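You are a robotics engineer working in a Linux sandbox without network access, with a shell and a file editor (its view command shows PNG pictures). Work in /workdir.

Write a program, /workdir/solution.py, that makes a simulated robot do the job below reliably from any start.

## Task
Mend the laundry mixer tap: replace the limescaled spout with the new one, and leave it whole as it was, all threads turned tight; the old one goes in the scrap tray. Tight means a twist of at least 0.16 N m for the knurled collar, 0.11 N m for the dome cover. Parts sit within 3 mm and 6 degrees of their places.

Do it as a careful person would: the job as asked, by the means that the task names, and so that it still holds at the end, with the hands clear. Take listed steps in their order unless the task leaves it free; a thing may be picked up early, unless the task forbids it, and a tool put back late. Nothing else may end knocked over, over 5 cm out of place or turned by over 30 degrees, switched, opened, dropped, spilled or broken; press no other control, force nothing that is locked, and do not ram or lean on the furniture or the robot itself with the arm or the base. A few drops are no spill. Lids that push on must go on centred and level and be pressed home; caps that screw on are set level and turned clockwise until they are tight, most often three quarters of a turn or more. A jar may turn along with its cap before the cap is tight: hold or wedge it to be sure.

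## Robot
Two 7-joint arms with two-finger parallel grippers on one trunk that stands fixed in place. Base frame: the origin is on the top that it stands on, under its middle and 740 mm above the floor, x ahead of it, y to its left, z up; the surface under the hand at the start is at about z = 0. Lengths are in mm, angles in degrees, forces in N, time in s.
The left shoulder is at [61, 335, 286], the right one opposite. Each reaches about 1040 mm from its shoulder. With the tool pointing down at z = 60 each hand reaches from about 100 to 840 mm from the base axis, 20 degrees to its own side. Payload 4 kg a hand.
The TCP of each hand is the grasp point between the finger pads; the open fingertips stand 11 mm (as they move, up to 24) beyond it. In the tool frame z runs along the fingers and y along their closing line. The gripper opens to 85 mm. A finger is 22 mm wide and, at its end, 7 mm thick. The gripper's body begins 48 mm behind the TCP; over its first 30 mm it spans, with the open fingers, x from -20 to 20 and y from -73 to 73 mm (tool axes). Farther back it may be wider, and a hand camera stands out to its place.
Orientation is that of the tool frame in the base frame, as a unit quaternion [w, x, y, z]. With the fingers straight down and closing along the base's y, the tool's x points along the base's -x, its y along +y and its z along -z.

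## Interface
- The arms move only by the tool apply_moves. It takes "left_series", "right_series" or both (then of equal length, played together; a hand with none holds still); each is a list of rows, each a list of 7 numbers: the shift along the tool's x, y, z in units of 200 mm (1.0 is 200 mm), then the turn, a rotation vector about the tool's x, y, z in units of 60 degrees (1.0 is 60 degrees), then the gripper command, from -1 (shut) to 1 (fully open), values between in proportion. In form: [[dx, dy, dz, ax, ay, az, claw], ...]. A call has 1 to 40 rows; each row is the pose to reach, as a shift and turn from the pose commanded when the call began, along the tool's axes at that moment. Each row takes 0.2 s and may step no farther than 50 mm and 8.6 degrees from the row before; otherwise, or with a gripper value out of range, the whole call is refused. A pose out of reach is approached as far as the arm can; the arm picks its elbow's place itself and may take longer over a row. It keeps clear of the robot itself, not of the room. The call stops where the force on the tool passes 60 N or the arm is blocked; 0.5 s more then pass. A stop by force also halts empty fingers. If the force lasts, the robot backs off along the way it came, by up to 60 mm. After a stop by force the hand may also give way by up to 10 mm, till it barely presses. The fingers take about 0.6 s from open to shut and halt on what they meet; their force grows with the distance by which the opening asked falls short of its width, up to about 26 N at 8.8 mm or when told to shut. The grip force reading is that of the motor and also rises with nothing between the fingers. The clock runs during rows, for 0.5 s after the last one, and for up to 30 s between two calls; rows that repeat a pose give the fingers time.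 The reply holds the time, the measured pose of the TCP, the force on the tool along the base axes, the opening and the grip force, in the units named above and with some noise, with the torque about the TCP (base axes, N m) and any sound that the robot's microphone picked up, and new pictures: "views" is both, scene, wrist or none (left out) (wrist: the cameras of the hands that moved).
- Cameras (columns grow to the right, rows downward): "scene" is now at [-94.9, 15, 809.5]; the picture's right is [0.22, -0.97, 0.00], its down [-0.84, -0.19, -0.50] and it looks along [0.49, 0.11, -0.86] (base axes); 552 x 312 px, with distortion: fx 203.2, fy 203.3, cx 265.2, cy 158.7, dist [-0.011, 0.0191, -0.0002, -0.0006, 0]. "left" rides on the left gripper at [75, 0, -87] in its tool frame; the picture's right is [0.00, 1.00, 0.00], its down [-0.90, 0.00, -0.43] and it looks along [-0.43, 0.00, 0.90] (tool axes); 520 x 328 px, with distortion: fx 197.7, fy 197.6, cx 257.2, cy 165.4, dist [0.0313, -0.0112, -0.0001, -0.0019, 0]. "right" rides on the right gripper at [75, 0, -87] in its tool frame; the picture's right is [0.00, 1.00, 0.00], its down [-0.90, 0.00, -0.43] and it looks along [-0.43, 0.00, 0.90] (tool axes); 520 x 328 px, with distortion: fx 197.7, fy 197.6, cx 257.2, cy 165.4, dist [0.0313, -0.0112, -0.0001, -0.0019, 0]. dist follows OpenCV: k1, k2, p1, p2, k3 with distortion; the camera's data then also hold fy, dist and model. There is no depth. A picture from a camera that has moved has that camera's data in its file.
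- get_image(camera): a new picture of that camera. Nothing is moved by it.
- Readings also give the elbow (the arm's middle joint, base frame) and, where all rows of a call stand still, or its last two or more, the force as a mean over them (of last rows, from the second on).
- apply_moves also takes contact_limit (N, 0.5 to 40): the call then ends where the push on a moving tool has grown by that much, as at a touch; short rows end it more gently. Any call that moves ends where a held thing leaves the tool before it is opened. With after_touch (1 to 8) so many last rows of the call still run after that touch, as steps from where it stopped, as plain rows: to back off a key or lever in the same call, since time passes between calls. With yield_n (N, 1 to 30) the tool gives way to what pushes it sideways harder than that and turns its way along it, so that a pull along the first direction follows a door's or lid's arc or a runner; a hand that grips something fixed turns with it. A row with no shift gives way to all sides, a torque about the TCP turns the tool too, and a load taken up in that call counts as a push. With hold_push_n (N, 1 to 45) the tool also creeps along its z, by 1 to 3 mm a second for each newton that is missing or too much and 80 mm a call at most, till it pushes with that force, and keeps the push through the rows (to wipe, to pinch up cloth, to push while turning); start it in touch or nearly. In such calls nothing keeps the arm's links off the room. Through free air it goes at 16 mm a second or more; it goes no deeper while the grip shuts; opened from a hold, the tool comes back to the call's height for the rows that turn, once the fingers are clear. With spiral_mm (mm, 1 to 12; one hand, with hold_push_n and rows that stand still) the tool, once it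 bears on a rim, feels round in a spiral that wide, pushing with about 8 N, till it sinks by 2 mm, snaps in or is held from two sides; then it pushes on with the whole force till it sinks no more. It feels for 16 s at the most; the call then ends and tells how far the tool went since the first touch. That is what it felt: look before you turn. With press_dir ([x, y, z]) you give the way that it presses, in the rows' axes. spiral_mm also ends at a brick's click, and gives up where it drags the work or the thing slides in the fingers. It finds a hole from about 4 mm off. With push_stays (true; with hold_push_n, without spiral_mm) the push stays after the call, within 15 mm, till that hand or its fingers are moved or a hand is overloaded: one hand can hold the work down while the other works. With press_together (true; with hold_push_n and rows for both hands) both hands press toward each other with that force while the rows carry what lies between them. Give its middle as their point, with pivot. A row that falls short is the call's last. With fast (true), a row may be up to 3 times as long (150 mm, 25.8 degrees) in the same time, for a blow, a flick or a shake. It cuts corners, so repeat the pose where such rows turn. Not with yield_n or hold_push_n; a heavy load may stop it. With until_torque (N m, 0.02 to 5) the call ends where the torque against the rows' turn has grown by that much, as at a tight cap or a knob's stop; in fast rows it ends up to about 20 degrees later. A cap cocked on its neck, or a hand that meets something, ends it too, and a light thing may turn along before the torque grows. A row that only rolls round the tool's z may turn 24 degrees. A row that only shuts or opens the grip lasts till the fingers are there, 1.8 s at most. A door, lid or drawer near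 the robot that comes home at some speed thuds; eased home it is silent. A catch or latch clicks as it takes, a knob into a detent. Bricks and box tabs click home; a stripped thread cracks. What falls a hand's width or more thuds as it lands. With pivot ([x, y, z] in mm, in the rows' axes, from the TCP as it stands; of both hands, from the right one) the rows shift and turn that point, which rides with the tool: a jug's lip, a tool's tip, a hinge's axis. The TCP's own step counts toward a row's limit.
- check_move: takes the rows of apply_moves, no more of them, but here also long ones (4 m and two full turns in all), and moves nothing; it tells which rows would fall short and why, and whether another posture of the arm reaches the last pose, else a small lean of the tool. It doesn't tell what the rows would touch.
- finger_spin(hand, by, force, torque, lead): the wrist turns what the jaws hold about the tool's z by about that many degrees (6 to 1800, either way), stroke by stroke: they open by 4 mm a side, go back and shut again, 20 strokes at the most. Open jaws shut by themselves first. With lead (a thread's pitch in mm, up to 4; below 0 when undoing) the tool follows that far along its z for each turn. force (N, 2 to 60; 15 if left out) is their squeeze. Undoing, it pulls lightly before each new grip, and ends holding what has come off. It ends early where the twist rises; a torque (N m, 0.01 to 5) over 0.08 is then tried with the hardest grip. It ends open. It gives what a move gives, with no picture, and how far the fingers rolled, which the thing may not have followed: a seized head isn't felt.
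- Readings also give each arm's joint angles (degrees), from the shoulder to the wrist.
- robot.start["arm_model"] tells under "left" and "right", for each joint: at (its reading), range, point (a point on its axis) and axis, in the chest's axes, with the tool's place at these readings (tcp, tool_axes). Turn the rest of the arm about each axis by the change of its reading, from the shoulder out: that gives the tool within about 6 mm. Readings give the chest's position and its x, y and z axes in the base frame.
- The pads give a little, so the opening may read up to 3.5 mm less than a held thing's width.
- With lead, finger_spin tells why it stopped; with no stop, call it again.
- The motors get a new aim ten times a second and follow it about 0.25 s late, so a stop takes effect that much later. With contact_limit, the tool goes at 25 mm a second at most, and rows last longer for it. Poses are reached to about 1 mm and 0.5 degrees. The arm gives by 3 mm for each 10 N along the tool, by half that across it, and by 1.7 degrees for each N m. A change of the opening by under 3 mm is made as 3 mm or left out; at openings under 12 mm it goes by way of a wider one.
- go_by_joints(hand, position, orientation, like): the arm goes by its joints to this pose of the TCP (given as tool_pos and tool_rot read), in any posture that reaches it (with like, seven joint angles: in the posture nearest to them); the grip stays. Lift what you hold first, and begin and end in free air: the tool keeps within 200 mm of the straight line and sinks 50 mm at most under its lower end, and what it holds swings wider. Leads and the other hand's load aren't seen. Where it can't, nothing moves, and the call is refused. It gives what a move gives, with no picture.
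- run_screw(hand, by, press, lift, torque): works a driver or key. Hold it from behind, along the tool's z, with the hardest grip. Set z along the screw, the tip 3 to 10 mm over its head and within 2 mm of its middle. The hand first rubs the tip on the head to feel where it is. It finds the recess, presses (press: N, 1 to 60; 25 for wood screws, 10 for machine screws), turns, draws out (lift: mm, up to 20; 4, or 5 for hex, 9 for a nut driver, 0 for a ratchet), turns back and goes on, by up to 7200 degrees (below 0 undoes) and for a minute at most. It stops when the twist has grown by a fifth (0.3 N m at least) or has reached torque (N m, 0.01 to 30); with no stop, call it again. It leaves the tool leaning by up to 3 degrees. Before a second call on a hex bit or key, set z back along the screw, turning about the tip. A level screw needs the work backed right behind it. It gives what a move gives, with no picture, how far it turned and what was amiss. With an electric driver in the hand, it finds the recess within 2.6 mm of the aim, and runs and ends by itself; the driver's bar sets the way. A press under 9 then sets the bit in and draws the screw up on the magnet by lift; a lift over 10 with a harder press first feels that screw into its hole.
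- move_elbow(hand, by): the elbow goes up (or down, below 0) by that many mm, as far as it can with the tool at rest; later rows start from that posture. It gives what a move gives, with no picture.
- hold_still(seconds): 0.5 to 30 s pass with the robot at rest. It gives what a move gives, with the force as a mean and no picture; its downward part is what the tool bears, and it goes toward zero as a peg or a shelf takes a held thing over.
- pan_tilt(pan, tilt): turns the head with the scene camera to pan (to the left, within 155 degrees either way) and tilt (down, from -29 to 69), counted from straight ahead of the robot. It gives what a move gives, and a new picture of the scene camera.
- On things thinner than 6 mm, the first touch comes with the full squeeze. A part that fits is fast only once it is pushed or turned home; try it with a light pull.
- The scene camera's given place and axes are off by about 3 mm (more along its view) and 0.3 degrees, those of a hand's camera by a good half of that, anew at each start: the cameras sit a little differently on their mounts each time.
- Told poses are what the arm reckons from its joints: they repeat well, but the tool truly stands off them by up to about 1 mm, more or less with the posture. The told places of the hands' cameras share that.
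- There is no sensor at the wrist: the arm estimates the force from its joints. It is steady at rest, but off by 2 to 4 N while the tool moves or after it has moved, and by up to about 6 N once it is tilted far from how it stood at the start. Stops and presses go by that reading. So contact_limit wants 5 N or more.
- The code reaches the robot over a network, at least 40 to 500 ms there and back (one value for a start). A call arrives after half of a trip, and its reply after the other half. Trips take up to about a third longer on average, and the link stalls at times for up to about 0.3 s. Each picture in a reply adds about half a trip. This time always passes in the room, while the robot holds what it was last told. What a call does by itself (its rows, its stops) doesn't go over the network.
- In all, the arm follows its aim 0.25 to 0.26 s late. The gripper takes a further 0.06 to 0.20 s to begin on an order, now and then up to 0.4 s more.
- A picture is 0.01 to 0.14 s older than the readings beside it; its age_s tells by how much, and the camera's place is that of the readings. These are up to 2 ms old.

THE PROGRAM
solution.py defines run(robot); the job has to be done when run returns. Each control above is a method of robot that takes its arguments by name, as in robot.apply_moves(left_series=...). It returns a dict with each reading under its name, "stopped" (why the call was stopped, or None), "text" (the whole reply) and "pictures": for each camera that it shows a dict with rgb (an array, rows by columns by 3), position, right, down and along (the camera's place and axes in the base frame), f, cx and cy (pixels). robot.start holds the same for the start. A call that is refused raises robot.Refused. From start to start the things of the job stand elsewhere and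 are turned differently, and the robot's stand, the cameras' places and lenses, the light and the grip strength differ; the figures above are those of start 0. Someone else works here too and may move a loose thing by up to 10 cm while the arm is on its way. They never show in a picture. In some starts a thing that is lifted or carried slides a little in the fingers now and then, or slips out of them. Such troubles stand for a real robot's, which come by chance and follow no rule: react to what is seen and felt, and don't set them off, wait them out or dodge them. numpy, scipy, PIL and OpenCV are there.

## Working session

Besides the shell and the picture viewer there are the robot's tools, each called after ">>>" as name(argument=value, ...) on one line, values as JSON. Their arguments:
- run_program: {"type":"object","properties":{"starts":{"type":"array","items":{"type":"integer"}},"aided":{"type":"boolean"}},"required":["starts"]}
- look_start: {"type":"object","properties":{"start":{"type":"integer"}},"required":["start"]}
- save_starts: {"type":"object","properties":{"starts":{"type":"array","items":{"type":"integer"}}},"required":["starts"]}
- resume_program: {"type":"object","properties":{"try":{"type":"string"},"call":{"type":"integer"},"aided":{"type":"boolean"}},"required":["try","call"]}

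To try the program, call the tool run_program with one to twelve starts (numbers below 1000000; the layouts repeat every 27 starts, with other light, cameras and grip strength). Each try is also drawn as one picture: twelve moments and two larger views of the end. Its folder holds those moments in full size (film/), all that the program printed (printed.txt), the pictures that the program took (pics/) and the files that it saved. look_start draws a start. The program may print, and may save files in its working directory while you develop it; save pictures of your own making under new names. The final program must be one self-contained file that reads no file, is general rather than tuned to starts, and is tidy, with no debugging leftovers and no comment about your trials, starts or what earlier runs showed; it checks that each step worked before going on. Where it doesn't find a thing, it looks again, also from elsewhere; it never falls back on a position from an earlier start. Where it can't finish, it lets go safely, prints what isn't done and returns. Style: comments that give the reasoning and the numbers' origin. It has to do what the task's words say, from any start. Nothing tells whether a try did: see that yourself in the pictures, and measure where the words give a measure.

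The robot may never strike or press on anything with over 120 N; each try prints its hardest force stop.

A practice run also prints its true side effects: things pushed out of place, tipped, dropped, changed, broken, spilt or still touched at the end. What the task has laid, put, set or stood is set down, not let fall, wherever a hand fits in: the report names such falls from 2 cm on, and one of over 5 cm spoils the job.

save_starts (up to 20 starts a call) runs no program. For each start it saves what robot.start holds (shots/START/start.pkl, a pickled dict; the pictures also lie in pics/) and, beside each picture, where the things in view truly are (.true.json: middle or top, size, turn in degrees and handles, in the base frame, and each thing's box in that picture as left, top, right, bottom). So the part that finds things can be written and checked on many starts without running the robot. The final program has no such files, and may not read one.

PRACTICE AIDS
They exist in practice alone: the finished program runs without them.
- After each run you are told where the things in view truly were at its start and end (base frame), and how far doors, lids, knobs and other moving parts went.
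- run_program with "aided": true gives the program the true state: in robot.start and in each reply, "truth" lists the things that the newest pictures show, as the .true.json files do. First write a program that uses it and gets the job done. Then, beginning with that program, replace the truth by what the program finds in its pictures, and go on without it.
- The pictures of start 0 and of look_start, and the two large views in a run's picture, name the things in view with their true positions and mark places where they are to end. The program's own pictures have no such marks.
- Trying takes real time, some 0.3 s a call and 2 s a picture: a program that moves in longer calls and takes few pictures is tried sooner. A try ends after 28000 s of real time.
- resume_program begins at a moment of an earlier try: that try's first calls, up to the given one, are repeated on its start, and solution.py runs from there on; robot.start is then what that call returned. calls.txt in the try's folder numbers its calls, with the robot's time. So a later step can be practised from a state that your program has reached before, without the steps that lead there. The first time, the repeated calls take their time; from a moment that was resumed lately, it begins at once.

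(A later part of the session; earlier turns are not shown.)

```bash
cd /workdir && sed -n 360,700p src/d_job.py
```

```text
            arm.jaws(part.width + 14)
            arm.move(heading=start, turn=12, step=10)
            arm.lift_elbow()
            if not arm.grasp(part.width):
                raise Trouble("the fingers lost it")
        raise Trouble("it does not come off its thread")

    def take_off(self, part):
        """Tells whether the part was on the tap."""
        arm = self.use(self.worker)
        if part is not HANDLE:
            self.sight_stem()
        tool = self.grip_on_tap(part, -60 * bool(part.turns))
        arm.travel(tool.raised_to(CLEAR_Z))
        arm.jaws(part.width + 26)
        if not self.take(tool, part.width):
            return False
        if part in self.screwed:
            self.unscrew(part)
        if part is HANDLE:      # its snap lets go at up to 19 N, within a few mm
            arm.move(arm.aim + 12 * UP, step=1)
        self.lift(part, part.grip, STEM_TOP + 20 + part.grip_z)
        return True

    def remove(self, part):
        if part not in self.laid:
            if not self.take_off(part):
                raise Lost("the fingers did not find it on the tap", self.tap.p)
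            self.laid[part] = self.lay_down()

    def pick_up(self, part):
        _, arm, tool = self.approach(part, self.laid[part])
        self.use(arm)
        self.sight_stem()
        arm.jaws(part.width + 22)
        arm.travel(camera_over(tool.p, part.grip_z + 90, tool.heading))
        pose = self.look_at(part)
        tool = pose @ part.grip if part.length else hand(at(pose.p, part.grip_z), tool.heading)
        arm.go(tool.shifted(90 * UP))
        arm.go(tool.shifted(45 * UP))
        if apart(self.look_at(part).p, pose.p) > 5 or not self.take(tool, part.width):
            raise Lost("the fingers did not find it", pose.p)
        self.lift(part, part.grip, part.grip_z + 20)

    def tighten(self, part):
        """Clockwise in strokes of a third of a turn, till the wrist bears 0.55 N m at rest.

        That is over three times the twist asked, as the reading is off by up to 0.2 N m; the pads slip before 1.2.
        A moving arm's reading is rougher still, so a stop by torque is only the cue to go on in small steps.
        """
        arm, start = self.arm, self.arm.heading
        self.screwed.add(part)
        for stroke in range(3 * part.turns + 7):
            z = part.seat + part.grip_z + max(0.0, (part.turns - stroke / 3) * PITCH)
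            arm.move(at(self.tap.p, z), start, turn=12, step=10)
            arm.lift_elbow()
            if not arm.grasp(part.width):
                raise Trouble("the fingers lost it")
            end, twists = start - 120, [0.0]
            if arm.move(at(self.tap.p, z - PITCH / 3), end, turn=12, step=10, until_torque=0.3):
                while twists[-1] < 0.55 and len(twists) < 12 and arm.heading > end - 20:
                    arm.move(heading=arm.heading - 4)
                    twists.append(arm.moment[2])
                LOG('TIGHT', part.name, stroke, np.round(twists, 2), round(arm.heading - end))
            arm.jaws(part.width + 14)
            if twists[-1] >= 0.55 or len(twists) > 8 and np.median(twists) > 0.35:
                if stroke < 3 * part.turns - 4:
                    raise Trouble("it jammed before the end of its thread")
                return
        raise Trouble("it does not get tight")

    def press_home(self):
        """The handle snaps on at about 23 N, more than the pads hold by friction: press with the shut fingers."""
        arm = self.arm
        arm.rise(CLEAR_Z)
        arm.jaws(0)
        arm.line_up(hand(at(self.tap.p, 235), arm.heading))
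        arm.lower(210)
        for _ in range(14):
            if "snap" in arm.text or arm.force[2] > 40:
                break
            arm.move(arm.aim - 1.5 * UP)
        snapped = "snap" in arm.text
        LOG('SNAP', arm.force, arm.pos, snapped)
        arm.rise(LOOK_Z)
        arm.jaws(85)
        if not snapped:
            raise Trouble("it did not snap on")

    def refit(self, part):
        self.remove(part)       # after a failed attempt it is still on the tap
        self.pick_up(part)
        tool, high = self.grip_on_tap(part, 60 * bool(part.turns)), STEM_TOP + 20 + part.grip_z
        self.arm.travel(tool.raised_to(high), z=high)
        self.arm.line_up(tool.raised_to(high - 11))
        DEV(self, part.name)
        self.slide_on(part, part.grip, tool.p[2] + part.turns * PITCH)
        if part.turns:
            self.tighten(part)
        if part is HANDLE:
            self.press_home()

    # ---- the spouts

    def plan_spout(self, source, goals):
        """The arm, grip and goal for carrying a spout with the least strain that the robot confirms."""
        options = []
        for arm, roll, goal in itertools.product(self.arms, range(-24, 25, 6), goals):
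            start, end = source @ tube_grip(roll), goal @ tube_grip(roll)
            route = [start.raised_to(SPOUT_Z), start, start.raised_to(SPOUT_Z), end.raised_to(SPOUT_Z), end]
            cost = max(arm.strain(pose) for pose in route) + abs(roll) / 12 - 0.3 * (arm is self.arm)
            options.append((cost, arm, roll, goal, route))
        for cost, arm, roll, goal, route in sorted(options, key=lambda option: option[0]):
            if np.isfinite(cost) and self.use(arm).reaches(route):
                LOG('PLAN', arm.side, roll, round(cost, 2), goal)
                self.sight_stem()
                return tube_grip(roll), goal
        raise Trouble("neither arm reaches")

    def take_spout(self, spout, grip):
        """From where it lies, or else off the tap, and up till its sleeve is clear of the stem."""
        arm, pose = self.arm, self.laid.get(spout) or self.on_tap(spout)
        arm.jaws(50)
        arm.travel((pose @ grip).raised_to(SPOUT_Z), z=SPOUT_Z)
        if spout in self.laid:
            arm.go((self.look_at(spout) @ grip).shifted(80 * UP))
            pose = self.look_at(spout)
        if not self.take(pose @ grip, spout.width, lead=35):
            raise Lost("the fingers did not find it", pose.p)
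        self.lift(spout, grip, SPOUT_Z - 15)

    def in_tray(self):
        """The old spout as it lies by itself, with its middle in the tray's middle, either way round."""
        rest = OLD_SPOUT.rests()[0].shifted([-85, 0, 0])
        return [self.tray @ Pose.level(0 * UP, end) @ rest for end in (0, 180)]

    def scrap(self, spout):
        grip, goal = self.plan_spout(self.laid.get(spout) or self.on_tap(spout), self.in_tray())
        arm = self.arm
        self.take_spout(spout, grip)
        arm.travel((goal @ grip).raised_to(SPOUT_Z), z=SPOUT_Z)
        self.tray = find_tray([arm.look(), next(self.overviews())], self.tray.p, 130) or self.tray
        goal = min(self.in_tray(), key=lambda pose: abs(wrap(pose.heading - goal.heading)))
        tool = goal @ grip
        arm.travel(tool.shifted(45 * UP), z=SPOUT_Z)
        gap = arm.lower(tool.p[2] - 15) - tool.p[2]
        LOG('TRAYZ', round(gap, 1))
        if gap > 2 * SLIDE:
            self.tray = find_tray([arm.look(), next(self.overviews())], self.tray.p, 130) or self.tray
            raise Trouble("it met something above the tray's floor")
        arm.jaws(45)
        self.load, self.laid[spout] = None, goal
        arm.rise(CLEAR_Z)
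        self.tray = self.hunt("scrap tray", find_tray, self.tray.p)
        if max(Block(self.tray, -135, 135, 80, 0).distance(goal.place([[-24, 0, 0], [182, 0, 40]]))) > 0:
            raise Lost("it does not lie in the tray", goal.p)

    def held_spout(self, grip):
        """The grip as it truly is, from the sleeve's rim in the hand's camera: the spout may have slid."""
        view, expected = self.arm.look(), self.arm.pose @ grip.inverse()
        rests = [flat(expected.p[2] + dz) for dz in range(-12, 7, 2)]
        _, pose = search([view], sleeve_outline, expected.p, 6, rests, cell=0.5)[0]
        pose, support, _ = fit([view], sleeve_outline, Pose(pose.p, expected.R), [1, 1, 2, 0, 0, 0])
        LOG('SLEEVE', round(support, 2), np.round((expected.inverse() @ pose).p, 1))
        return pose.inverse() @ self.arm.pose if support > 0.45 else grip

    def fit_spout(self, spout):
        if spout not in self.laid:
            raise Lost("it is still on the tap from a failed attempt", self.tap.p)
        grip, _ = self.plan_spout(self.laid[spout], [self.on_tap(spout)])
        self.take_spout(spout, grip)
        seat = self.on_tap(spout)
        self.arm.travel((seat @ grip).raised_to(SPOUT_Z), z=SPOUT_Z)
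        grip = self.held_spout(grip)
        self.arm.line_up(seat.raised_to(STEM_TOP - 10) @ grip)
        DEV(self, 'new spout')
        self.slide_on(spout, grip, (seat @ grip).p[2])
        self.arm.rise(CLEAR_Z)

    def straighten(self, spout):
        """Turning the collar drags the spout round, and 2.2 degrees already put its middle 3 mm out of place.

        Jaws that shut where the tube belongs swing it back there.
        """
        arm, seat = self.use(self.worker), self.on_tap(spout)
        tools = [hand(seat.place(spout.pinch) + 9 * UP, seat.heading + end) for end in (0, 180)]
        tool = min(tools, key=arm.strain)
        for _ in range(3):
            arm.travel(camera_over(seat.place([60, 0, 0]), CLEAR_Z, tool.heading))
            pose, support, _ = fit([arm.look()], tube_outline, seat, [0, 0, 0, 0, 0, 5], reaches=(8, 5, 3, 2, 1.5))
            LOG('TURN', round(support, 2), round(wrap(pose.heading - seat.heading), 1))
            DEV(self, 'new spout')
            DEV(self, 'collar')
            if support > 0.4 and abs(wrap(pose.heading - seat.heading)) < 1:
                return
            arm.go(tool.raised_to(CLEAR_Z))
            if not self.take(tool, spout.width, lead=35):
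                raise Trouble("the fingers did not find its tube")
            arm.jaws(50)

    # ---- things that have strayed

    def borne(self, thing, pose):
        """Whether it could rest so: in a plain lie on the free table, or else on or against something."""
        points = pose.place(thing.outline(pose.R.T @ [0, 1e4, 1e4])[:, 0])
        tops = [block.top for block in self.blocks() if block.distance(points).min() < 10]
        return points[:, 2].min() < max(tops) + 10 if tops else bool(thing.lie(pose))

    def sightings(self, views, thing, centre, radius):
        """Poses in which the pictures may show a thing, as (merit, pose), the likeliest first.

        The merit is the support, less the support that the untouched scene gave to the same pose: so the
        leaflet's drawings and the tray's corners do not count. The other loose things are left out.
        """
        known = [pose.place([0 * UP, other.pinch]) for other, pose in self.laid.items()]
        homes = np.array([self.tap.p, self.stand.p])
        known = np.concatenate(known + [homes[:2 * (thing in PARTS)]])
        headings, cell = (range(0, 360, 5), 3.0) if thing.length else (range(0, 360, 45), 2.0)
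        found, reaches = [], (5, 4, 3, 2, 1.5, 1.5)
        for _, pose in search(views, thing.outline, centre, radius, thing.any_rests(), headings, cell, count=5):
            if len(found) < 24 and (apart(pose.place([0 * UP, thing.pinch])[:, None], known) > 18).all():
                if not thing.lie(pose):
                    pose = fit(views, thing.outline, pose, [4, 4, 6, 7, 7, 4], reaches=reaches)[0]
                lie = thing.lie(pose)
                if lie:
                    pose = Pose.level(at(pose.p, 0), pose.heading) @ lie
                    pose = fit(views, thing.outline, pose, [4, 4, 0, 0, 0, 4], reaches=reaches)[0]
                merit = thing.support(views, pose) * (1 if is_brass(views, pose) == (thing is COLLAR) else 0.7)
                if apart(pose.p, homes).min() > 18:
                    merit -= max(0, thing.support(self.before, pose) - 0.15)
                merit += 0.08 * bool(lie) - 0.2 * (not self.borne(thing, pose))
                merit -= 0.1 * sum(apart(pose.p, miss) < 20 for miss in self.misses)
                found.append((merit, pose))
        found.sort(key=lambda option: -option[0])
        LOG('SIGHT', thing.name, radius, ' | '.join('%.2f %s t%.0f' % (m, p, p.tilt) for m, p in found[:4]))
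        return found

    def seek(self, thing, near):
        """Look from place to place, and at the likeliest sighting again from as low as there is room."""
        for place in self.places(near):
            for merit, pose in self.sightings(self.surround(place), thing, place, 170)[:1]:
                if merit < 0.3:
                    continue
                middle = pose.place(thing.pinch) / 2 + pose.p / 2
                z = next((z for z in (150, 200, 250) if all(
                    block.top < z - 40 or block.distance(middle) > 0.37 * z + 60 for block in self.blocks())), LOOK_Z)
                for merit, pose in self.sightings(self.surround(middle, z), thing, pose.p, 24)[:1]:
                    if merit > 0.35:
                        return pose
        raise Trouble("cannot find it")

    def pinch(self, thing, pose, overturned):
        """Take a thing as it lies, from above or leaning away from what stands near, as deep as its ground allows."""
        centre = pose.place(thing.pinch if overturned or thing in PARTS else TUBE_MIDDLE)
        ground = pose.p[2] - thing.depth(pose.R)
        blocks = [block for block in self.blocks() if block.top > ground + 8]
        width, slack = thing.girth
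        any_way = not thing.length and abs(pose.R[2, 2]) > 0.97
        options = []
        for arm, turn, lean in itertools.product(self.arms, range(0, 360, 15 if any_way else 180), (0, -12, 12)):
            R = tool_axes(pose.heading + turn, (0, lean, 0))
            tool = Pose(centre - (tip_length(width) - 12) * R[:, 2], R)
            room = sum(min(block.room(tool.p, R, width + 26), 12) for block in blocks)
            merit = room - abs(lean) / 3 - 4 * arm.strain(tool) + 2 * (arm is self.arm)
            options.append((merit, arm, tool, pose.spun(turn * any_way)))
        merit, arm, tool, pose = best(options)
        LOG('PINCH', arm.side, round(merit - 12 * len(blocks)), tool, np.round(heading_and_lean(tool.R)[1]))
        if not np.isfinite(merit):
            self.misses.append(pose.p)
            raise Trouble("neither arm reaches it")
        self.use(arm).jaws(width + 26)
        arm.travel(arm.reachable(tool.raised_to(LOOK_Z)), z=LOOK_Z)
        if apart(arm.aim, tool.p) > 1:
            arm.go(tool.shifted(60 * UP))
        growth = tip_length(width) - tip_length(width + 26) + 1.5      # the fingers reach farther as they shut
        arm.lower(tool.p[2] + 25, step=5)
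        down = arm.lower(tool.p[2] - growth) < tool.p[2] + 15
        arm.move(arm.aim + growth * UP)
        if not (down and arm.grasp(width, slack)):
            self.misses.append(pose.p)
            raise Trouble("the fingers did not find it")
        on_tap = apart(pose.p, self.tap.p) < 30
        self.lift(thing, pose.inverse() @ arm.pose, arm.aim[2] + (STEM_TOP + 10 - ground if on_tap else 50))

    def hand_over(self):
        """Set an overturned thing upright: the other hand takes it by its top, high over the table's middle."""
        giver, (thing, _, pinch) = self.arm, self.load
        taker, grip = self.arms[giver is self.arms[0]], thing.grip
        half = np.arccos(np.clip(pinch.R[:, 2] @ grip.R[:, 2], -1, 1)) / 2      # each hand leans in by that much
        ways = [[0, -arm.sign * np.sin(half), -np.cos(half)] for arm in (giver, taker)]
        R = Rotation.align_vectors([*ways, [1, 0, 0]], [pinch.R[:, 2], grip.R[:, 2], pinch.R[:, 0]],
                                   weights=[1, 1, 0.001])[0].as_matrix()
        meeting = Pose(np.array([400, 0, 450]) - R @ (pinch.p + grip.p) / 2, R)
        self.park(giver)
        taker.jaws(thing.width + 26)
        for arm, tool in ((taker, meeting @ grip), (giver, meeting @ pinch)):
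            arm.swing(tool.shifted(-110 * tool.R[:, 2]))
        giver.move((meeting @ pinch).p, step=15)
        goal = giver.pose @ pinch.inverse() @ grip
        taken = not taker.move(goal.p, step=4, contact_limit=10) and taker.grasp(thing.width)
        if taken:
            self.arm, self.load = taker, (thing, thing.rests()[0], grip)
        leaver = giver if taken else taker
        leaver.jaws(leaver.opening + 26)
        leaver.move(leaver.aim - 110 * leaver.R[:, 2], step=15)
        self.park(leaver)
        self.park(self.arm)

    def recover(self, thing):
        """Find a thing that has strayed, and get it to lie upright where there is room to take it for work."""
        self.laid.pop(thing, None)
        if thing in PARTS and apart(self.stray, self.tap.p) < 100:      # chrome on chrome is better felt than seen
            if self.take_off(thing):
                self.stray = self.lay_down().p
            self.let_go()
        for _ in range(6):
            pose = self.seek(thing, self.stray)
            self.stray, lie = pose.p, thing.lie(pose)
            upright, overturned = lie and lie.tilt < 45, lie and lie.tilt > 45
            LOG('FOUND', thing.name, pose, 'tilt %.0f' % pose.tilt, lie)
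            DEV(self, thing.name, pose)
            way = np.linspace(pose.p, self.tap.p, 12)
            if upright and self.approach(thing, pose)[0] > 3 and self.clutter.distance(way).min() > 40:
                self.laid[thing], self.stray, self.misses = pose, None, []
                if pose.p[2] > 15:      # a spout that high lies on its stand
                    self.stand = pose
                return
            self.pinch(thing, pose, overturned)
            if overturned:
                self.hand_over()
            self.stray = self.lay_down(over=Clutter.top).p
        raise Trouble("cannot get it to lie upright")


def run(robot):
    job = Job(robot)
    steps = job.steps()
    while steps and job.insist(*steps[0][1:]):
        steps.pop(0)
    job.withdraw()
    print("Not done: " + "; ".join(step[0] for step in steps) if steps else "The tap is mended.")
```

```bash
cd /workdir && cat src/z_rec.py src/x_dev.py src/x_drops.py mk tools/rv tools/ev; cat /tmp/sub.py; cat tools/rec.py
```

```text
import pickle as _pk, sys as _sys, time as _time, os as _os
_LOG = open('log.txt', 'w')
def LOG(*a):
    _LOG.write(' '.join(map(str, a)) + '\n'); _LOG.flush()
class Rec:
    def __init__(s, robot):
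        s._r = robot; s.start = robot.start; s.Refused = robot.Refused; s.n = 0; s.last = robot.start; s.t0 = _time.process_time()
        _os.makedirs('rec', exist_ok=True)
        _pk.dump(dict(robot.start), open('start.pkl', 'wb'))
        s.f = open('pics.pkl', 'wb')
    def __getattr__(s, name):
        f = getattr(s._r, name)
        def call(**kw):
            rep = f(**kw); s.n += 1
            fr = _sys._getframe(1); st = []
            while fr and len(st) < 6 and fr.f_code.co_name not in ('run', '<module>'):
                if fr.f_code.co_name not in ('_play', '<lambda>', '<listcomp>'): st.append(fr.f_code.co_name)
                fr = fr.f_back
            where = '<'.join(st[:4])
            if 'left_tool_pos' in rep: s.last = rep
            for cam, pic in (rep.get('pictures') or {}).items():
                d = dict(pic); ok, enc = cv2.imencode('.png', np.ascontiguousarray(d['rgb'])); d['rgb'] = enc
                d.update(n=s.n, cam=cam, where=where, truth=rep.get('truth'), state={k: v for k, v in s.last.items() if k not in ('pictures', 'truth', 'text', 'arm_model')})
                _pk.dump(d, s.f); s.f.flush()
            if name == 'get_image':
                LOG('#%d pic %s %s' % (s.n, kw['camera'], where)); return rep
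            if name == 'check_move':
                LOG('#%d check %s' % (s.n, rep['text'][:300])); return rep
            side = kw.get('hand') or ('left' if 'left_series' in kw else 'right')
            w, x, y, z = rep[side + '_tool_rot']; R = Rotation.from_quat([x, y, z, w]).as_matrix()
            extra = [l[:200] for l in rep['text'].split('\n') if not l.startswith(('left_', 'right_', 'chest', 'head ', 't:', 'left joints', 'right joints'))]
            f1 = lambda v: ' '.join('%.1f' % x for x in v)
            LOG('#%d t%.0f %s %s p %s h %.1f tl %s F %s Mz %.2f w %.1f g %.0f J %s' % (s.n, rep['t'], side[0], where, f1(rep[side + '_tool_pos']), heading_of(R[:, 0]), f1(np.degrees(R[:2, 2])), f1(rep[side + '_ft_force']), rep[side + '_moment'][2], rep[side + '_opening'], rep[side + '_gripper_force'], ' '.join('%.0f' % j for j in rep[side + '_joint angles'])), *extra)
            return rep
        return call
NAMES = {'handle': 'tap handle', 'dome cover': 'dome cover', 'collar': 'knurled collar', 'glide ring': 'glide ring', 'old spout': 'limescaled spout'}
MIDS = {'tap handle': (38, 0, 19.5), 'new spout': (78, 0, 39), 'limescaled spout': (78, 0, 39), 'dome cover': (0, 0, 9), 'knurled collar': (0, 0, 6), 'glide ring': (0, 0, 4)}
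def true_pose(rep, name):
    for t in rep.get('truth') or []:
        if t['name'] == name:
            c = np.array(t.get('centre', t.get('top')), float); d = t['yaw'] - 90
            R = turned(d * UP)
            if 'spout' in name or 'handle' in name: R = R @ turned([0, t['tilt'], 0])
            P = Pose(c - R @ MIDS.get(name, (0, 0, 4)), R); P.info = t
            return P
Pose.__repr__ = lambda s: '(%.1f %.1f %.1f h%.1f)' % (*s.p, s.heading)
def DEV(job, name, pose=None):
    if not job.robot.start.get('truth'): return
    name = NAMES.get(name, name)
    P = true_pose(job.robot.get_image(camera=job.arm.side), name)
    if P is None: P = true_pose(job.robot.get_image(camera='scene'), name)
    if P is None: return LOG('TRUE', name, None)
    if pose is not None:
        return LOG('TRUE', name, P.info['centre'], 'tilt', P.info['tilt'], 'ERR', np.round(pose.place(MIDS[name]) - P.info['centre'], 1), round(pose.tilt - P.info['tilt']))
    tap = true_pose(job.robot.start, 'dome cover'); h = true_pose(job.robot.start, 'tap handle').heading
    LOG('TRUE', name, np.round(P.p - at(tap.p, 0), 1), 'turn', round(wrap(P.heading - h), 1), 'tilt', P.info['tilt'])
_run, _print = run, print
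def print(*a):
    _print(*a); LOG('PRINT', *a)
def run(robot):
    robot = Rec(robot)
    for n in ('dome cover', 'tap handle', 'new spout', 'mixer scrap'): LOG('TRUE', n, true_pose(robot.start, n))
    try: _run(robot)
    except Exception:
        import traceback; LOG('CRASH', traceback.format_exc()); raise
    LOG('END t', robot.last['t'], 'cpu %.0f' % (_time.process_time() - robot.t0))
class Dropper(Rec):
    """lets go after so many rows of carrying"""
    fuse = None
    def __getattr__(s, name):
        f = Rec.__getattr__(s, name)
        if name != 'apply_moves': return f
        def call(**kw):
            key = 'left_series' if 'left_series' in kw else 'right_series'
            rows = kw[key]
            if rows[0][6] > -0.99: s.fuse = None
            if s.fuse is None or not np.any(np.array(rows)[:, :6]): return f(**kw)
            cost = 1.0 if 'contact_limit' not in kw else 0.3
            if s.fuse >= len(rows) * cost:
                s.fuse -= len(rows) * cost; return f(**kw)
            k = int(s.fuse / cost); s.fuse = None
            w = s.last[key.split('_')[0] + '_opening']
            rows = [list(r) for r in rows[:min(k + 4, 40)]]
            for r in rows[k:]: r[6] = (w + 10) / 42.5 - 1
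            while len(rows) < min(k + 4, 40): rows.append(rows[-1])
            f(**{key: rows})
            rep = dict(f(**{key: [[0] * 6 + [-1]]}))
            rep['text'] += '\nstopped: the held thing left the tool'; rep['stopped'] = 'left'
            LOG('DROP forced', np.round(rep[key.split('_')[0] + '_tool_pos']))
            return rep
        return call
DROPS = None
def run(robot):
    robot = Dropper(robot)
    rng = np.random.default_rng(int(abs(robot.start['left_tool_pos'][0]) * 1000 + robot.start['right_tool_pos'][2] * 10) + SEED)
    things = [t for t in (*PARTS, OLD_SPOUT, NEW_SPOUT) if DROPS is None or t.name in DROPS]
    plan = {t: ('take_spout' if t not in PARTS else rng.choice(['take_off', 'pick_up'])) for t in things}
    lift = Job.lift
    def hooked(job, thing, grip, z):
        if plan.get(thing) == _sys._getframe(1).f_code.co_name:
            robot.fuse = rng.uniform(1, 30 if thing in (NEW_SPOUT, OLD_SPOUT) else 19); del plan[thing]
        return lift(job, thing, grip, z)
    Job.lift = hooked
    for n in ('dome cover', 'tap handle', 'new spout', 'mixer scrap'): LOG('TRUE', n, true_pose(robot.start, n))
    try: _run(robot)
    except Exception:
        import traceback; LOG('CRASH', traceback.format_exc()); raise
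    LOG('END t', robot.last['t'], 'cpu %.0f' % (_time.process_time() - robot.t0))
SEED = 0
#!/bin/bash
cd /workdir; cat src/a_head.py src/b_view.py src/b_things.py src/c_arm.py src/d_job.py src/z_rec.py src/x_dev.py "$@" > solution.py; python -c "
import ast;ast.parse(open('/workdir/solution.py').read())"; python -m pyflakes solution.py 2>/dev/null
#!/bin/bash
# recovery events of a run
grep -v '^#' /workdir/runs/$1/log.txt | grep "^DROP\|^TROUBLE\|^SIGHT\|^FOUND\|ERR\|^PINCH\|^LAID\|^CRASH\|^END\|^TRAYZ\|None" | sed -E 's/\.[0-9]( |\))/\1/g; s/^TROUBLE/>>>/' | cut -c1-${2:-150}
#!/bin/bash
# events of a run
grep -v '^#' /workdir/runs/$1/log.txt | cut -c1-${2:-170}
def sub(f, a, b):
    f='/workdir/src/'+f
    s=open(f).read(); assert s.count(a)==1, (f,a,s.count(a))
    open(f,'w').write(s.replace(a,b))
import pickle, cv2, numpy as np, glob
def pics(run):
    out=[]
    with open(f'/workdir/runs/{run}/pics.pkl','rb') as f:
        while True:
            try: d=pickle.load(f)
            except EOFError: break
            d['rgb']=cv2.imdecode(d['rgb'],1); out.append(d)
    return out
def sheet(ims,cols=4,scale=1,out='/workdir/view/a.png',labels=None):
    ims=[cv2.resize(np.ascontiguousarray(i),None,fx=scale,fy=scale,interpolation=cv2.INTER_CUBIC) if scale!=1 else np.ascontiguousarray(i) for i in ims]
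    h=max(i.shape[0] for i in ims); w=max(i.shape[1] for i in ims)
    ims=[cv2.copyMakeBorder(i,0,h-i.shape[0],0,w-i.shape[1],cv2.BORDER_CONSTANT) for i in ims]
    if labels:
        for i,l in zip(ims,labels): cv2.putText(i,str(l),(3,14),0,0.5,(0,0,0),3); cv2.putText(i,str(l),(3,14),0,0.5,(0,255,255),1)
    while len(ims)%cols: ims.append(np.zeros_like(ims[0]))
    cv2.imwrite(out,np.vstack([np.hstack(ims[r:r+cols]) for r in range(0,len(ims),cols)]))
def show(ps,cols=4,scale=0.9,out='/workdir/view/a.png'):
    sheet([p['rgb'][:,:,::-1] for p in ps],cols,scale,out,['%d %s'%(p['n'],p['where']) for p in ps])
```

```bash
cd /workdir && for s in 4 5 6; do echo "=== $s"; tools/rv 030_start$s 140 | grep -v '^SIGHT' | head -90; done
```

```text
=== 4
LAID handle 0 (570 90 0 h150)
DROP forced [273.  86. 233.]
>>> dome cover Lost('it slipped out of the fingers')
FOUND dome cover (313 46 0 h135) tilt 0 (0 0 0 h0)
TRUE dome cover [313.0, 47.0, 9.0] tilt 0 ERR [ 0 -0 -0. ] 0
LAID collar -0 (488 250 0 h-90)
LAID glide ring -1 (588 210 0 h-90)
DROP forced [285. 263. 259.]
>>> old spout Lost('it slipped out of the fingers')
FOUND old spout (382 242 4 h164) tilt 12 (0 0 4 h0)
TRUE limescaled spout [299.0, 264.0, 31.0] tilt 12 ERR [ 2  0 -4.2] 0
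TRAYZ -4.1
DROP forced [ 371. -101.  260.]
>>> new spout Lost('it slipped out of the fingers')
FOUND new spout (426 -274 43 h111) tilt 95 None
TRUE new spout [435.0, -186.0, 56.0] tilt 90 ERR [ 0 -2  1.9] 5
PINCH right 0 (441 -199 67 h-69) [0. 0. 0.]
LAID new spout -14 (475 -430 0 h180)
FOUND new spout (481 -410 23 h-164) tilt 90 (0 0 23 h0)
TRUE new spout [395.0, -394.0, 18.0] tilt 90 ERR [ 1.   0 -1.1] 0
PINCH right -1 (359 -386 26 h15) [0. 0. 0.]
LAID new spout -13 (693 253 0 h150)
FOUND new spout (690 255 4 h150) tilt 12 (0 0 4 h0)
TRUE new spout [616.0, 296.0, 27.0] tilt 12 ERR [ 1  1 -0.2] 0
DROP forced [471.  28. 232.]
>>> glide ring Lost('it slipped out of the fingers')
FOUND glide ring (502 84 0 h-44) tilt 0 (0 0 0 h0)
TRUE glide ring [503.0, 85.0, 4.0] tilt 180 ERR [-0 -0  0. ] -180
PINCH left -12 (502 84 13 h60) [0. 0. 0.]
LAID glide ring -0 (588 210 0 h-60)
FOUND glide ring (589 209 0 h-44) tilt 0 (0 0 0 h0)
TRUE glide ring None
DROP forced [488. 251. 232.]
>>> collar Lost('it slipped out of the fingers')
FOUND collar (487 248 0 h-134) tilt 0 (0 0 0 h0)
TRUE knurled collar [488.0, 248.0, 6.0] tilt 0 ERR [-0  0 -0. ] 0
DROP forced [505.  30. 235.]
>>> handle Lost('it slipped out of the fingers')
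FOUND handle (659 33 29 h-31) tilt 174 (0 0 29 h0)
TRUE tap handle [693.0, 13.0, 15.0] tilt 172 ERR [ 0  0.  -1. ] 2
PINCH right -43 (709 3 18 h148) [  0. -12.   0.]
LAID handle 1 (570 89 0 h150)
FOUND handle (569 92 0 h150) tilt 0 (0 0 0 h0)
TRUE tap handle [536.0, 111.0, 20.0] tilt 0 ERR [ 0 -0 -0.5] 0
END t 1605 cpu 104
=== 5
LAID handle 1 (441 -71 0 h90)
LAID dome cover -0 (490 108 0 h-120)
LAID collar -0 (560 28 0 h-120)
LAID glide ring -1 (511 208 0 h-120)
DROP forced [278. 165.  88.]
>>> old spout Lost('it slipped out of the fingers')
FOUND old spout (358 147 4 h168) tilt 12 (0 0 4 h0)
TRUE limescaled spout [273.0, 165.0, 31.0] tilt 12 ERR [ 2 -0 -4.2] 0
TRAYZ -3.5
>>> new spout Lost('the fingers did not find it')
FOUND new spout (366 -248 20 h-169) tilt 0 (0 0 20 h0)
TRUE new spout [290.0, -263.0, 59.0] tilt 0 ERR [ 0  0 -0. ] 0
DROP forced [ 207. -101.  238.]
>>> new spout Lost('it slipped out of the fingers')
FOUND new spout (271 -98 151 h-179) tilt 28 None
TRUE new spout [183.0, -101.0, 149.0] tilt 29 ERR [1.  0 0.9] -1
PINCH left -7 (194 -100 169 h0) [0. 0. 0.]
LAID new spout -20 (487 301 0 h180)
FOUND new spout (479 295 4 h178) tilt 12 (0 0 4 h0)
TRUE new spout [394.0, 297.0, 27.0] tilt 12 ERR [ 1  0 -0.2] 0
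DROP forced [510. 210. 123.]
>>> glide ring Lost('it slipped out of the fingers')
FOUND glide ring (510 208 0 h135) tilt 0 (0 0 0 h0)
TRUE glide ring [510.0, 209.0, 4.0] tilt 0 ERR [ 0 -0 -0. ] 0
DROP forced [561.  28.  43.]
>>> collar Lost('it slipped out of the fingers')
FOUND collar (561 27 0 h-89) tilt 0 (0 0 0 h0)
TRUE knurled collar [560.0, 28.0, 6.0] tilt 0 ERR [ 1.  -0  0. ] 0
DROP forced [492. 108. 233.]
>>> dome cover Lost('it slipped out of the fingers')
FOUND dome cover (491 108 0 h-135) tilt 0 (0 0 0 h0)
TRUE dome cover [491.0, 109.0, 9.0] tilt 0 ERR [ 0 -0  0. ] 0
DROP forced [441. -70. 236.]
>>> handle Lost('it slipped out of the fingers')
FOUND handle (444 -144 29 h-89) tilt 174 (0 0 29 h0)
TRUE tap handle [443.0, -184.0, 14.0] tilt 174 ERR [ 1 -0  0. ] 0
PINCH right -54 (444 -205 18 h90) [0. 0. 0.]
>>> handle Refused('it found no way there; nothing moved')
>>> handle Refused('it found no way there; nothing moved')
>>> handle Refused('it found no way there; nothing moved')
>>> handle Refused('it found no way there; nothing moved')
>>> handle Refused('it found no way there; nothing moved')
LAID handle 0 (440 -71 0 h90)
FOUND handle (440 -71 0 h91) tilt 0 (0 0 0 h0)
TRUE tap handle [439.0, -32.0, 20.0] tilt 0 ERR [ 0 -1 -0.5] 0
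END t 1562 cpu 101
=== 6
LAID handle 0 (310 130 0 h-120)
DROP forced [580. -20. 233.]
>>> dome cover Lost('it slipped out of the fingers')
FOUND dome cover (549 49 13 h0) tilt 180 (0 0 13 h0)
TRUE dome cover [549.0, 49.0, 9.0] tilt 180 ERR [ 0  0 -5. ] 0
PINCH right 0 (549 49 13 h45) [0. 0. 0.]
>>> dome cover Refused('it found no way there; nothing moved')
>>> dome cover Refused('it found no way there; nothing moved')
LAID dome cover -0 (580 -18 0 h0)
FOUND dome cover (580 -19 13 h45) tilt 180 (0 0 13 h0)
TRUE dome cover None
PINCH right 0 (580 -19 13 h30) [0. 0. 0.]
>>> dome cover Refused('it found no way there; nothing moved')
>>> dome cover Refused('it found no way there; nothing moved')
>>> dome cover Refused('it found no way there; nothing moved')
LAID dome cover 5 (570 90 0 h-120)
FOUND dome cover (570 90 0 h-134) tilt 0 (0 0 0 h0)
TRUE dome cover [571.0, 90.0, 9.0] tilt 0 ERR [-0  0  0. ] 0
LAID collar -0 (580 -19 0 h-60)
DROP forced [ 449. -380.  231.]
>>> glide ring Lost('it slipped out of the fingers')
FOUND glide ring (552 -316 0 h-89) tilt 0 (0 0 0 h0)
TRUE glide ring [552.0, -317.0, 4.0] tilt 0 ERR [0 0 0. ] 0
PINCH right -7 (550 -315 13 h165) [ -0. -12.  -0.]
LAID glide ring -0 (448 -387 0 h-60)
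FOUND glide ring (449 -387 0 h45) tilt 0 (0 0 0 h0)
TRUE glide ring [449.0, -388.0, 4.0] tilt 0 ERR [0 1.  0. ] 0
DROP forced [487. 292. 149.]
>>> old spout Lost('it slipped out of the fingers')
FOUND old spout (579 321 4 h-160) tilt 12 (0 0 4 h0)
TRUE limescaled spout [498.0, 293.0, 31.0] tilt 12 ERR [ 1  0 -4.2] 0
TRAYZ -4.0
DROP forced [355. -51. 236.]
>>> new spout Lost('it slipped out of the fingers')
FOUND new spout (391 -209 36 h168) tilt 98 None
TRUE new spout [322.0, -165.0, 24.0] tilt 119 ERR [1 8 1.9] -21
PINCH left -32 (336 -157 39 h-11) [0. 0. 0.]
>>> new spout Trouble('the fingers did not find it')
FOUND new spout (391 -218 23 h169) tilt 90 (0 0 23 h0)
TRUE new spout [322.0, -165.0, 24.0] tilt 119 ERR [ 1.   0 -7.1] -29
PINCH left -6 (292 -142 26 h-11) [0. 0. 0.]
>>> new spout Trouble('the fingers did not find it')
FOUND new spout (420 -158 23 h152) tilt 90 (0 0 23 h0)
TRUE new spout [324.0, -169.0, 23.0] tilt 114 ERR [ 9 11 -6.1] -24
PINCH left -11 (296 -156 26 h-27) [0. 0. 0.]
LAID new spout -13 (463 -497 0 h150)
FOUND new spout (445 -506 54 h143) tilt 172 (0 0 54 h0)
TRUE new spout [378.0, -460.0, 25.0] tilt 172 ERR [1 2 2. ] 0
PINCH right -1 (350 -436 28 h-36) [0. 0. 0.]
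>>> new spout Refused('it found no way there; nothing moved')
>>> new spout Refused('it found no way there; nothing moved')
LAID new spout -1 (544 177 0 h-150)
FOUND new spout (545 176 4 h-151) tilt 12 (0 0 4 h0)
TRUE new spout [472.0, 134.0, 27.0] tilt 12 ERR [-0  1 -0.2] 0
DROP forced [531. -28. 233.]
>>> collar Lost('it slipped out of the fingers')
FOUND collar (574 -20 0 h0) tilt 0 (0 0 0 h0)
TRUE knurled collar [574.0, -21.0, 6.0] tilt 0 ERR [0 0 0. ] 0
DROP forced [416. -43. 236.]
>>> handle Lost('it slipped out of the fingers')
FOUND handle (306 -28 80 h9) tilt 80 None
TRUE tap handle [58.0, 134.0, 14.0] tilt 174 ERR [ 288 -175   75.6] -94
PINCH left -77 (364 -48 107 h-170) [ -0. -12.   0.]
>>> handle Trouble('the fingers did not find it')
FOUND handle (405 270 22 h35) tilt 90 (0 0 22 h0)
TRUE tap handle [58.0, 134.0, 14.0] tilt 174 ERR [388 142   3.2] -84
PINCH left -56 (469 279 27 h35) [0. 0. 0.]
>>> handle Trouble('the fingers did not find it')
FOUND handle (524 306 22 h-138) tilt 90 (0 0 22 h0)
TRUE tap handle [58.0, 134.0, 14.0] tilt 174 ERR [425 162   3.2] -84
PINCH left -56 (461 291 27 h41) [0. 0. 0.]
>>> handle Trouble('the fingers did not find it')
FOUND handle (526 349 8 h-140) tilt 9 None
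TRUE tap handle [58.0, 134.0, 14.0] tilt 174 ERR [439 187  10. ] -165
PINCH left -25 (482 307 45 h39) [0. 0. 0.]
>>> handle Trouble('the fingers did not find it')
FOUND handle (410 214 22 h16) tilt 90 (0 0 22 h0)
TRUE tap handle [58.0, 134.0, 14.0] tilt 174 ERR [394.   72   3.2] -84
PINCH left -34 (474 201 27 h16) [0. 0. 0.]
LAID handle 21 (625 124 0 h-120)
>>> handle Trouble('something is in the way on the table')
LAID handle 29 (565 174 0 h-120)
>>> handle Trouble('something is in the way on the table')
LAID handle 2 (253 95 0 h60)
FOUND handle (156 147 22 h85) tilt 90 (0 0 22 h0)
TRUE tap handle [58.0, 134.0, 14.0] tilt 174 ERR [120  49   3.2] -84
PINCH right 1 (190 202 27 h85) [0. 0. 0.]
>>> handle Trouble('the fingers did not find it')
END t 2766 cpu 202
```

```bash
cd /workdir && for s in 7 9; do echo "=== $s"; tools/rv 030_start$s 160 | grep -v '^SIGHT' | head -80; done
```

```text
=== 7
DROP forced [421.  50. 236.]
>>> handle Lost('it slipped out of the fingers')
FOUND handle (476 238 0 h-0) tilt 0 (0 0 0 h0)
TRUE tap handle [515.0, 237.0, 29.0] tilt 5 ERR [-0  1 -9.5] -5
PINCH left 2 (534 238 42 h-0) [0. 0. 0.]
LAID handle -11 (518 149 0 h-120)
FOUND handle (519 150 0 h-119) tilt 0 (0 0 0 h0)
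TRUE tap handle [501.0, 117.0, 20.0] tilt 0 ERR [ 0  0 -0.5] 0
DROP forced [559. 230. 233.]
>>> dome cover Lost('it slipped out of the fingers')
FOUND dome cover (459 171 13 h45) tilt 180 (0 0 13 h0)
TRUE dome cover [459.0, 171.0, 9.0] tilt 180 ERR [ 0 -0.  -5. ] 0
PINCH left -21 (459 171 13 h-15) [0. 0. 0.]
>>> dome cover Trouble('the fingers did not find it')
FOUND dome cover (471 198 13 h-0) tilt 180 (0 0 13 h0)
TRUE dome cover [471.0, 198.0, 9.0] tilt 180 ERR [ 0  0 -5. ] 0
PINCH left -15 (471 198 13 h-0) [0. 0. 0.]
LAID dome cover 8 (370 -400 0 h-90)
FOUND dome cover (374 -402 0 h-134) tilt 0 (0 0 0 h0)
TRUE dome cover [375.0, -402.0, 9.0] tilt 0 ERR [-0 -0  0. ] 0
LAID collar -0 (580 250 0 h-90)
DROP forced [620. 101. 231.]
>>> glide ring Lost('it slipped out of the fingers')
FOUND glide ring (601 91 0 h0) tilt 0 (0 0 0 h0)
TRUE glide ring [601.0, 92.0, 4.0] tilt 0 ERR [ 0 -0  0. ] 0
>>> old spout Lost('the fingers did not find it')
FOUND old spout (325 -1 5 h-178) tilt 3 None
TRUE limescaled spout [242.0, -3.0, 117.0] tilt 1 ERR [  4   0 -74.8] 2
PINCH left -93 (257 -2 56 h-178) [ -0. -12.   0.]
>>> old spout Trouble('the fingers did not find it')
FOUND old spout (260 62 73 h97) tilt 155 None
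TRUE limescaled spout [241.0, -3.0, 117.0] tilt 1 ERR [ -2 149.  -55. ] 154
PINCH right -1 (239 134 69 h97) [0. 0. 0.]
>>> old spout Trouble('the fingers did not find it')
FOUND old spout (275 27 90 h9) tilt 174 None
TRUE limescaled spout [241.0, -3.0, 117.0] tilt 1 ERR [113.   48.  -60.7] 173
PINCH right -68 (343 43 66 h9) [  0. -12.  -0.]
>>> old spout Trouble('the fingers did not find it')
FOUND old spout (278 0 42 h114) tilt 30 None
TRUE limescaled spout [242.0, -2.0, 117.0] tilt 1 ERR [  6  84 -77.8] 29
PINCH right -22 (253 72 59 h114) [0. 0. 0.]
>>> old spout Trouble('the fingers did not find it')
FOUND old spout (361 2 54 h-173) tilt 172 (0 0 54 h0)
TRUE limescaled spout [242.0, -2.0, 117.0] tilt 1 ERR [ 37  -4 -90. ] 171
PINCH right -87 (241 -10 28 h-173) [ -0. -12.   0.]
>>> old spout Trouble('the fingers did not find it')
FOUND old spout (327 0 94 h-179) tilt 11 None
TRUE limescaled spout [242.0, -2.0, 117.0] tilt 2 ERR [1 0 0.7] 9
PINCH right -65 (253 -1 134 h-179) [  0. -12.  -0.]
LAID old spout 3 (208 128 0 h180)
FOUND old spout (217 135 4 h178) tilt 12 (0 0 4 h0)
TRUE limescaled spout [133.0, 138.0, 27.0] tilt 12 ERR [-0 -0 -0.2] 0
DROP forced [144. 136. 237.]
>>> old spout Lost('it slipped out of the fingers')
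FOUND old spout (208 146 23 h162) tilt 90 (0 0 23 h0)
TRUE limescaled spout [123.0, 132.0, 19.0] tilt 90 ERR [-0  0 -2.1] 0
PINCH right 1 (85 127 26 h162) [0. 0. 0.]
LAID old spout -10 (474 429 0 h180)
FOUND old spout (475 427 4 h-179) tilt 12 (0 0 4 h0)
TRUE limescaled spout [391.0, 427.0, 27.0] tilt 12 ERR [ 0 -0 -0.2] 0
TRAYZ 40.0
>>> old spout Trouble("it met something above the tray's floor")
LAID old spout -0 (496 245 0 h120)
END t 1590 cpu 183
=== 9
LAID handle 1 (530 129 0 h120)
LAID dome cover -0 (630 180 0 h-120)
LAID collar -0 (579 280 0 h-90)
DROP forced [420. -50. 232.]
>>> glide ring Lost('it slipped out of the fingers')
LAID glide ring -0 (479 330 0 h-90)
FOUND glide ring (479 328 0 h-44) tilt 0 (0 0 0 h0)
TRUE glide ring [480.0, 328.0, 4.0] tilt 0 ERR [-0  0  0. ] 0
DROP forced [355. -50. 225.]
>>> old spout Lost('it slipped out of the fingers')
FOUND old spout (421 -50 148 h-177) tilt 26 None
TRUE limescaled spout [333.0, -53.0, 150.0] tilt 26 ERR [ 1 -0 -0.6] 0
PINCH right -10 (345 -52 169 h2) [0. 0. 0.]
LAID old spout -17 (527 -390 0 h180)
FOUND old spout (522 -392 4 h179) tilt 12 (0 0 4 h0)
TRUE limescaled spout [437.0, -392.0, 27.0] tilt 12 ERR [ 0 -0 -0.2] 0
TRAYZ 0.3
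DROP forced [ 469. -259.  193.]
>>> new spout Lost('it slipped out of the fingers')
FOUND new spout (486 -446 54 h137) tilt 172 (0 0 54 h0)
TRUE new spout [427.0, -399.0, 19.0] tilt 90 ERR [-2.   8  8. ] 82
PINCH right 0 (398 -366 28 h-42) [0. 0. 0.]
>>> new spout Refused('it found no way there; nothing moved')
LAID new spout -0 (579 -379 0 h180)
FOUND new spout (590 -399 23 h-162) tilt 90 (0 0 23 h0)
TRUE new spout [503.0, -384.0, 18.0] tilt 90 ERR [ 1 -2 -1.1] 0
PINCH right 1 (467 -381 26 h17) [0. 0. 0.]
LAID new spout -14 (473 426 0 h-150)
FOUND new spout (473 426 4 h-151) tilt 12 (0 0 4 h0)
TRUE new spout [400.0, 384.0, 27.0] tilt 12 ERR [-0  1 -0.2] 0
DROP forced [581. 280. 232.]
>>> collar Lost('it slipped out of the fingers')
FOUND collar (583 280 0 h-134) tilt 0 (0 0 0 h0)
TRUE knurled collar [583.0, 280.0, 6.0] tilt 0 ERR [ 0  0 -0. ] 0
DROP forced [427. -44. 233.]
>>> dome cover Lost('it slipped out of the fingers')
FOUND dome cover (464 -5 53 h-134) tilt 7 None
TRUE dome cover [462.0, -7.0, 59.0] tilt 0 ERR [1 0 2.9] 7
PINCH left -20 (464 -5 71 h45) [ -0. -12.   0.]
LAID dome cover 0 (629 181 0 h-60)
FOUND dome cover (627 183 0 h90) tilt 0 (0 0 0 h0)
TRUE dome cover [628.0, 182.0, 9.0] tilt 0 ERR [-0  1  0. ] 0
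>>> handle Lost('it no longer lies where it was')
FOUND handle (573 102 0 h113) tilt 0 (0 0 0 h0)
TRUE tap handle [558.0, 137.0, 20.0] tilt 0 ERR [ 0 -0.  -0.5] 0
DROP forced [573. 102. 235.]
>>> handle Lost('it slipped out of the fingers')
FOUND handle (592 20 29 h-46) tilt 174 (0 0 29 h0)
TRUE tap handle [619.0, -9.0, 14.0] tilt 174 ERR [0 0 0. ] 0
PINCH left -28 (632 -21 18 h-46) [-0. 12. -0.]
>>> handle Refused('it found no way there; nothing moved')
LAID handle -0 (559 180 0 h-120)
FOUND handle (559 181 29 h-119) tilt 174 (0 0 29 h0)
TRUE tap handle [539.0, 147.0, 14.0] tilt 174 ERR [0 0 0. ] 0
PINCH left 1 (529 128 18 h60) [0. 0. 0.]
>>> handle Refused('it found no way there; nothing moved')
>>> handle Refused('it found no way there; nothing moved')
>>> handle Refused('it found no way there; nothing moved')
>>> handle Refused('it found no way there; nothing moved')
>>> handle Refused('it found no way there; nothing moved')
END t 1723 cpu 127
```

```bash
cd /workdir && grep -n "TROUBLE old spout" runs/030_start7/log.txt | head -1; n=$(grep -n "TROUBLE old spout" runs/030_start7/log.txt | head -1 | cut -d: -f1); sed -n "$((n-22)),$((n+1))p" runs/030_start7/log.txt | cut -c1-330; echo; n=$(grep -n "TROUBLE new spout" runs/030_start5/log.txt | head -1 | cut -d: -f1); sed -n "$((n-16)),$((n+1))p" runs/030_start5/log.txt | cut -c1-330
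```

```text
395:TROUBLE old spout Lost('the fingers did not find it')
#322 t740 l call<move<go<travel p 603.9 71.9 300.6 h 95.8 tl -0.1 -0.2 F -0.5 -0.7 -1.9 Mz 0.06 w 85.1 g 0 J 29 43 12 44 -8 94 -117
#323 t742 l call<move<go<travel p 603.1 71.9 149.7 h 95.8 tl -0.2 -0.3 F -1.1 -1.0 -0.7 Mz 0.13 w 85.1 g 0 J 30 47 11 64 -9 70 -115
#324 pic left look<circle<surround<seek
#325 t747 l call<move<go<travel p 584.4 99.2 150.3 h -24.1 tl 0.0 0.1 F -1.1 -1.5 -1.7 Mz 0.06 w 85.1 g 0 J 14 45 -18 71 14 66 -9
#326 pic left look<circle<surround<seek
#327 t752 l call<move<go<travel p 618.0 103.0 149.4 h -144.0 tl -0.0 -0.3 F -1.0 -1.0 -1.1 Mz 0.11 w 85.1 g 0 J 3 55 -45 63 36 76 100
#328 t754 l lift_elbow<travel<circle<surround p 617.9 103.1 150.5 h -144.0 tl -0.0 -0.3 F -0.2 0.1 -2.8 Mz 0.00 w 85.1 g 0 J 17 48 -11 63 8 70 117 left hand out of reach, approached as far as the arm can: row 1
#329 pic left look<circle<surround<seek
SIGHT glide ring 24 0.97 (601.4 91.9 0.0 h0.0) t0 | 0.96 (601.4 91.9 0.0 h135.1) t0 | 0.48 (611.7 92.0 0.0 h-135.0) t0 | 0.47 (593.0 92.5 0.0 h0.0) t0
FOUND glide ring (601.4 91.9 0.0 h0.0) tilt 0 (0.0 0.0 0.0 h0.0)
#330 pic left DEV<recover<insist
TRUE glide ring [601.0, 92.0, 4.0] tilt 0 ERR [ 0.4 -0.1  0. ] 0
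#331 check every row is in reach
PLAN left 0 0.6 (439.8 277.4 8.9 h-168.0)
#332 t758 l call<jaws<take_spout<scrap p 617.9 103.1 150.2 h -144.0 tl -0.0 -0.3 F -0.2 0.0 -2.8 Mz 0.00 w 50.4 g 0 J 17 48 -11 63 8 70 117
#333 t760 l call<move<rise<travel p 618.1 103.0 260.8 h -144.0 tl -0.0 -0.3 F -0.9 -0.4 -2.3 Mz 0.03 w 50.4 g 0 J 17 44 -12 50 8 86 118
#334 t765 l call<move<go<travel p 255.5 -0.3 261.7 h 0.3 tl -0.2 -0.1 F -1.2 -1.2 -2.2 Mz 0.14 w 50.4 g 0 J 66 13 9 100 -2 67 -57
#335 t767 l call<move<line_up<take p 255.5 -1.0 172.5 h 0.2 tl -0.3 -0.1 F -0.9 -0.7 -1.3 Mz 0.08 w 50.4 g 0 J 67 20 10 110 -5 51 -54
#336 t768 l call<move<line_up<take p 255.4 0.4 168.6 h 0.2 tl -0.3 -0.1 F -0.6 -0.6 -2.4 Mz 0.12 w 50.4 g 0 J 67 20 10 111 -5 50 -54
#337 t769 l call<move<line_up<take p 255.3 -0.4 164.4 h 0.2 tl -0.3 -0.1 F -0.6 -0.9 -2.1 Mz 0.14 w 50.4 g 0 J 67 20 10 111 -5 49 -54
#338 t771 l call<move<lower<take p 255.7 -0.1 129.5 h 0.2 tl -0.3 -0.1 F -0.6 -1.8 -1.8 Mz 0.05 w 50.4 g 0 J 66 24 9 114 -6 43 -53
PRINT old spout: the fingers did not find it
TROUBLE old spout Lost('the fingers did not find it')
#339 t773 l call<jaws<let_go<insist p 255.4 -0.2 129.6 h 0.2 tl -0.3 -0.1 F -0.9 -1.5 -2.2 Mz 0.03 w 70.4 g 0 J 66 24 9 114 -6 43 -53

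#244 t510 r call<move<go<travel p 300.5 -439.6 421.6 h -23.5 tl 0.0 -0.0 F 0.4 -0.2 -0.1 Mz -0.15 w 84.9 g 0 J -8 -7 14 92 2 95 -2
#245 check every row is in reach
PLAN left 0 1.05 (270.6 -100.8 78.5 h179.9)
#246 t511 l call<jaws<take_spout<fit_spout p 299.6 439.8 419.5 h 23.7 tl -0.1 -0.2 F -1.0 1.9 3.6 Mz -0.09 w 50.8 g 0 J -4 -8 18 92 2 95 -2
#247 t516 l call<move<go<travel p 299.7 -249.4 301.9 h 12.1 tl -0.2 -0.3 F -0.7 0.7 1.9 Mz -0.30 w 50.8 g 0 J 61 50 -24 32 18 100 -86
#248 t518 l call<move<go<travel p 305.8 -260.0 262.1 h 12.2 tl -0.2 -0.4 F -3.1 2.4 1.9 Mz -0.01 w 50.8 g 0 J 61 52 -23 36 18 94 -86
#249 pic left look<look_at<take_spout<fit_spout
NADIR new spout 0.77 (367.2 -249.2 20.0 h-169.8)
#250 t520 l call<move<go<take_spout p 303.0 -261.5 150.7 h 10.1 tl -0.3 -0.0 F -0.1 2.2 2.0 Mz 0.16 w 50.8 g 0 J 59 55 -24 51 20 77 -88
#251 pic left look<look_at<take_spout<fit_spout
NADIR new spout 0.84 (367.4 -248.0 20.0 h-169.2)
#252 t522 l call<move<line_up<take p 303.3 -261.9 114.5 h 10.6 tl -0.2 -0.1 F -1.5 3.1 3.1 Mz -0.09 w 50.8 g 0 J 58 57 -23 54 20 72 -88
#253 t523 l call<move<line_up<take p 303.2 -259.4 109.8 h 10.6 tl -0.3 -0.0 F -1.7 1.4 3.0 Mz 0.05 w 50.8 g 0 J 58 57 -23 55 20 71 -88
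#254 t524 l call<move<line_up<take p 303.2 -260.8 105.5 h 10.6 tl -0.3 -0.0 F -1.4 1.2 2.6 Mz -0.03 w 50.8 g 0 J 58 57 -23 55 20 71 -89
#255 t527 l call<move<lower<take p 303.9 -260.6 71.0 h 10.6 tl -0.3 -0.0 F -1.9 2.0 4.4 Mz 0.01 w 50.8 g 0 J 58 60 -23 57 22 67 -90
PRINT new spout: the fingers did not find it
TROUBLE new spout Lost('the fingers did not find it')
#256 t528 l call<jaws<let_go<insist p 304.0 -260.7 71.3 h 10.6 tl -0.2 -0.1 F -1.9 2.0 4.4 Mz 0.01 w 70.7 g 0 J 58 60 -23 57 22 67 -90
```

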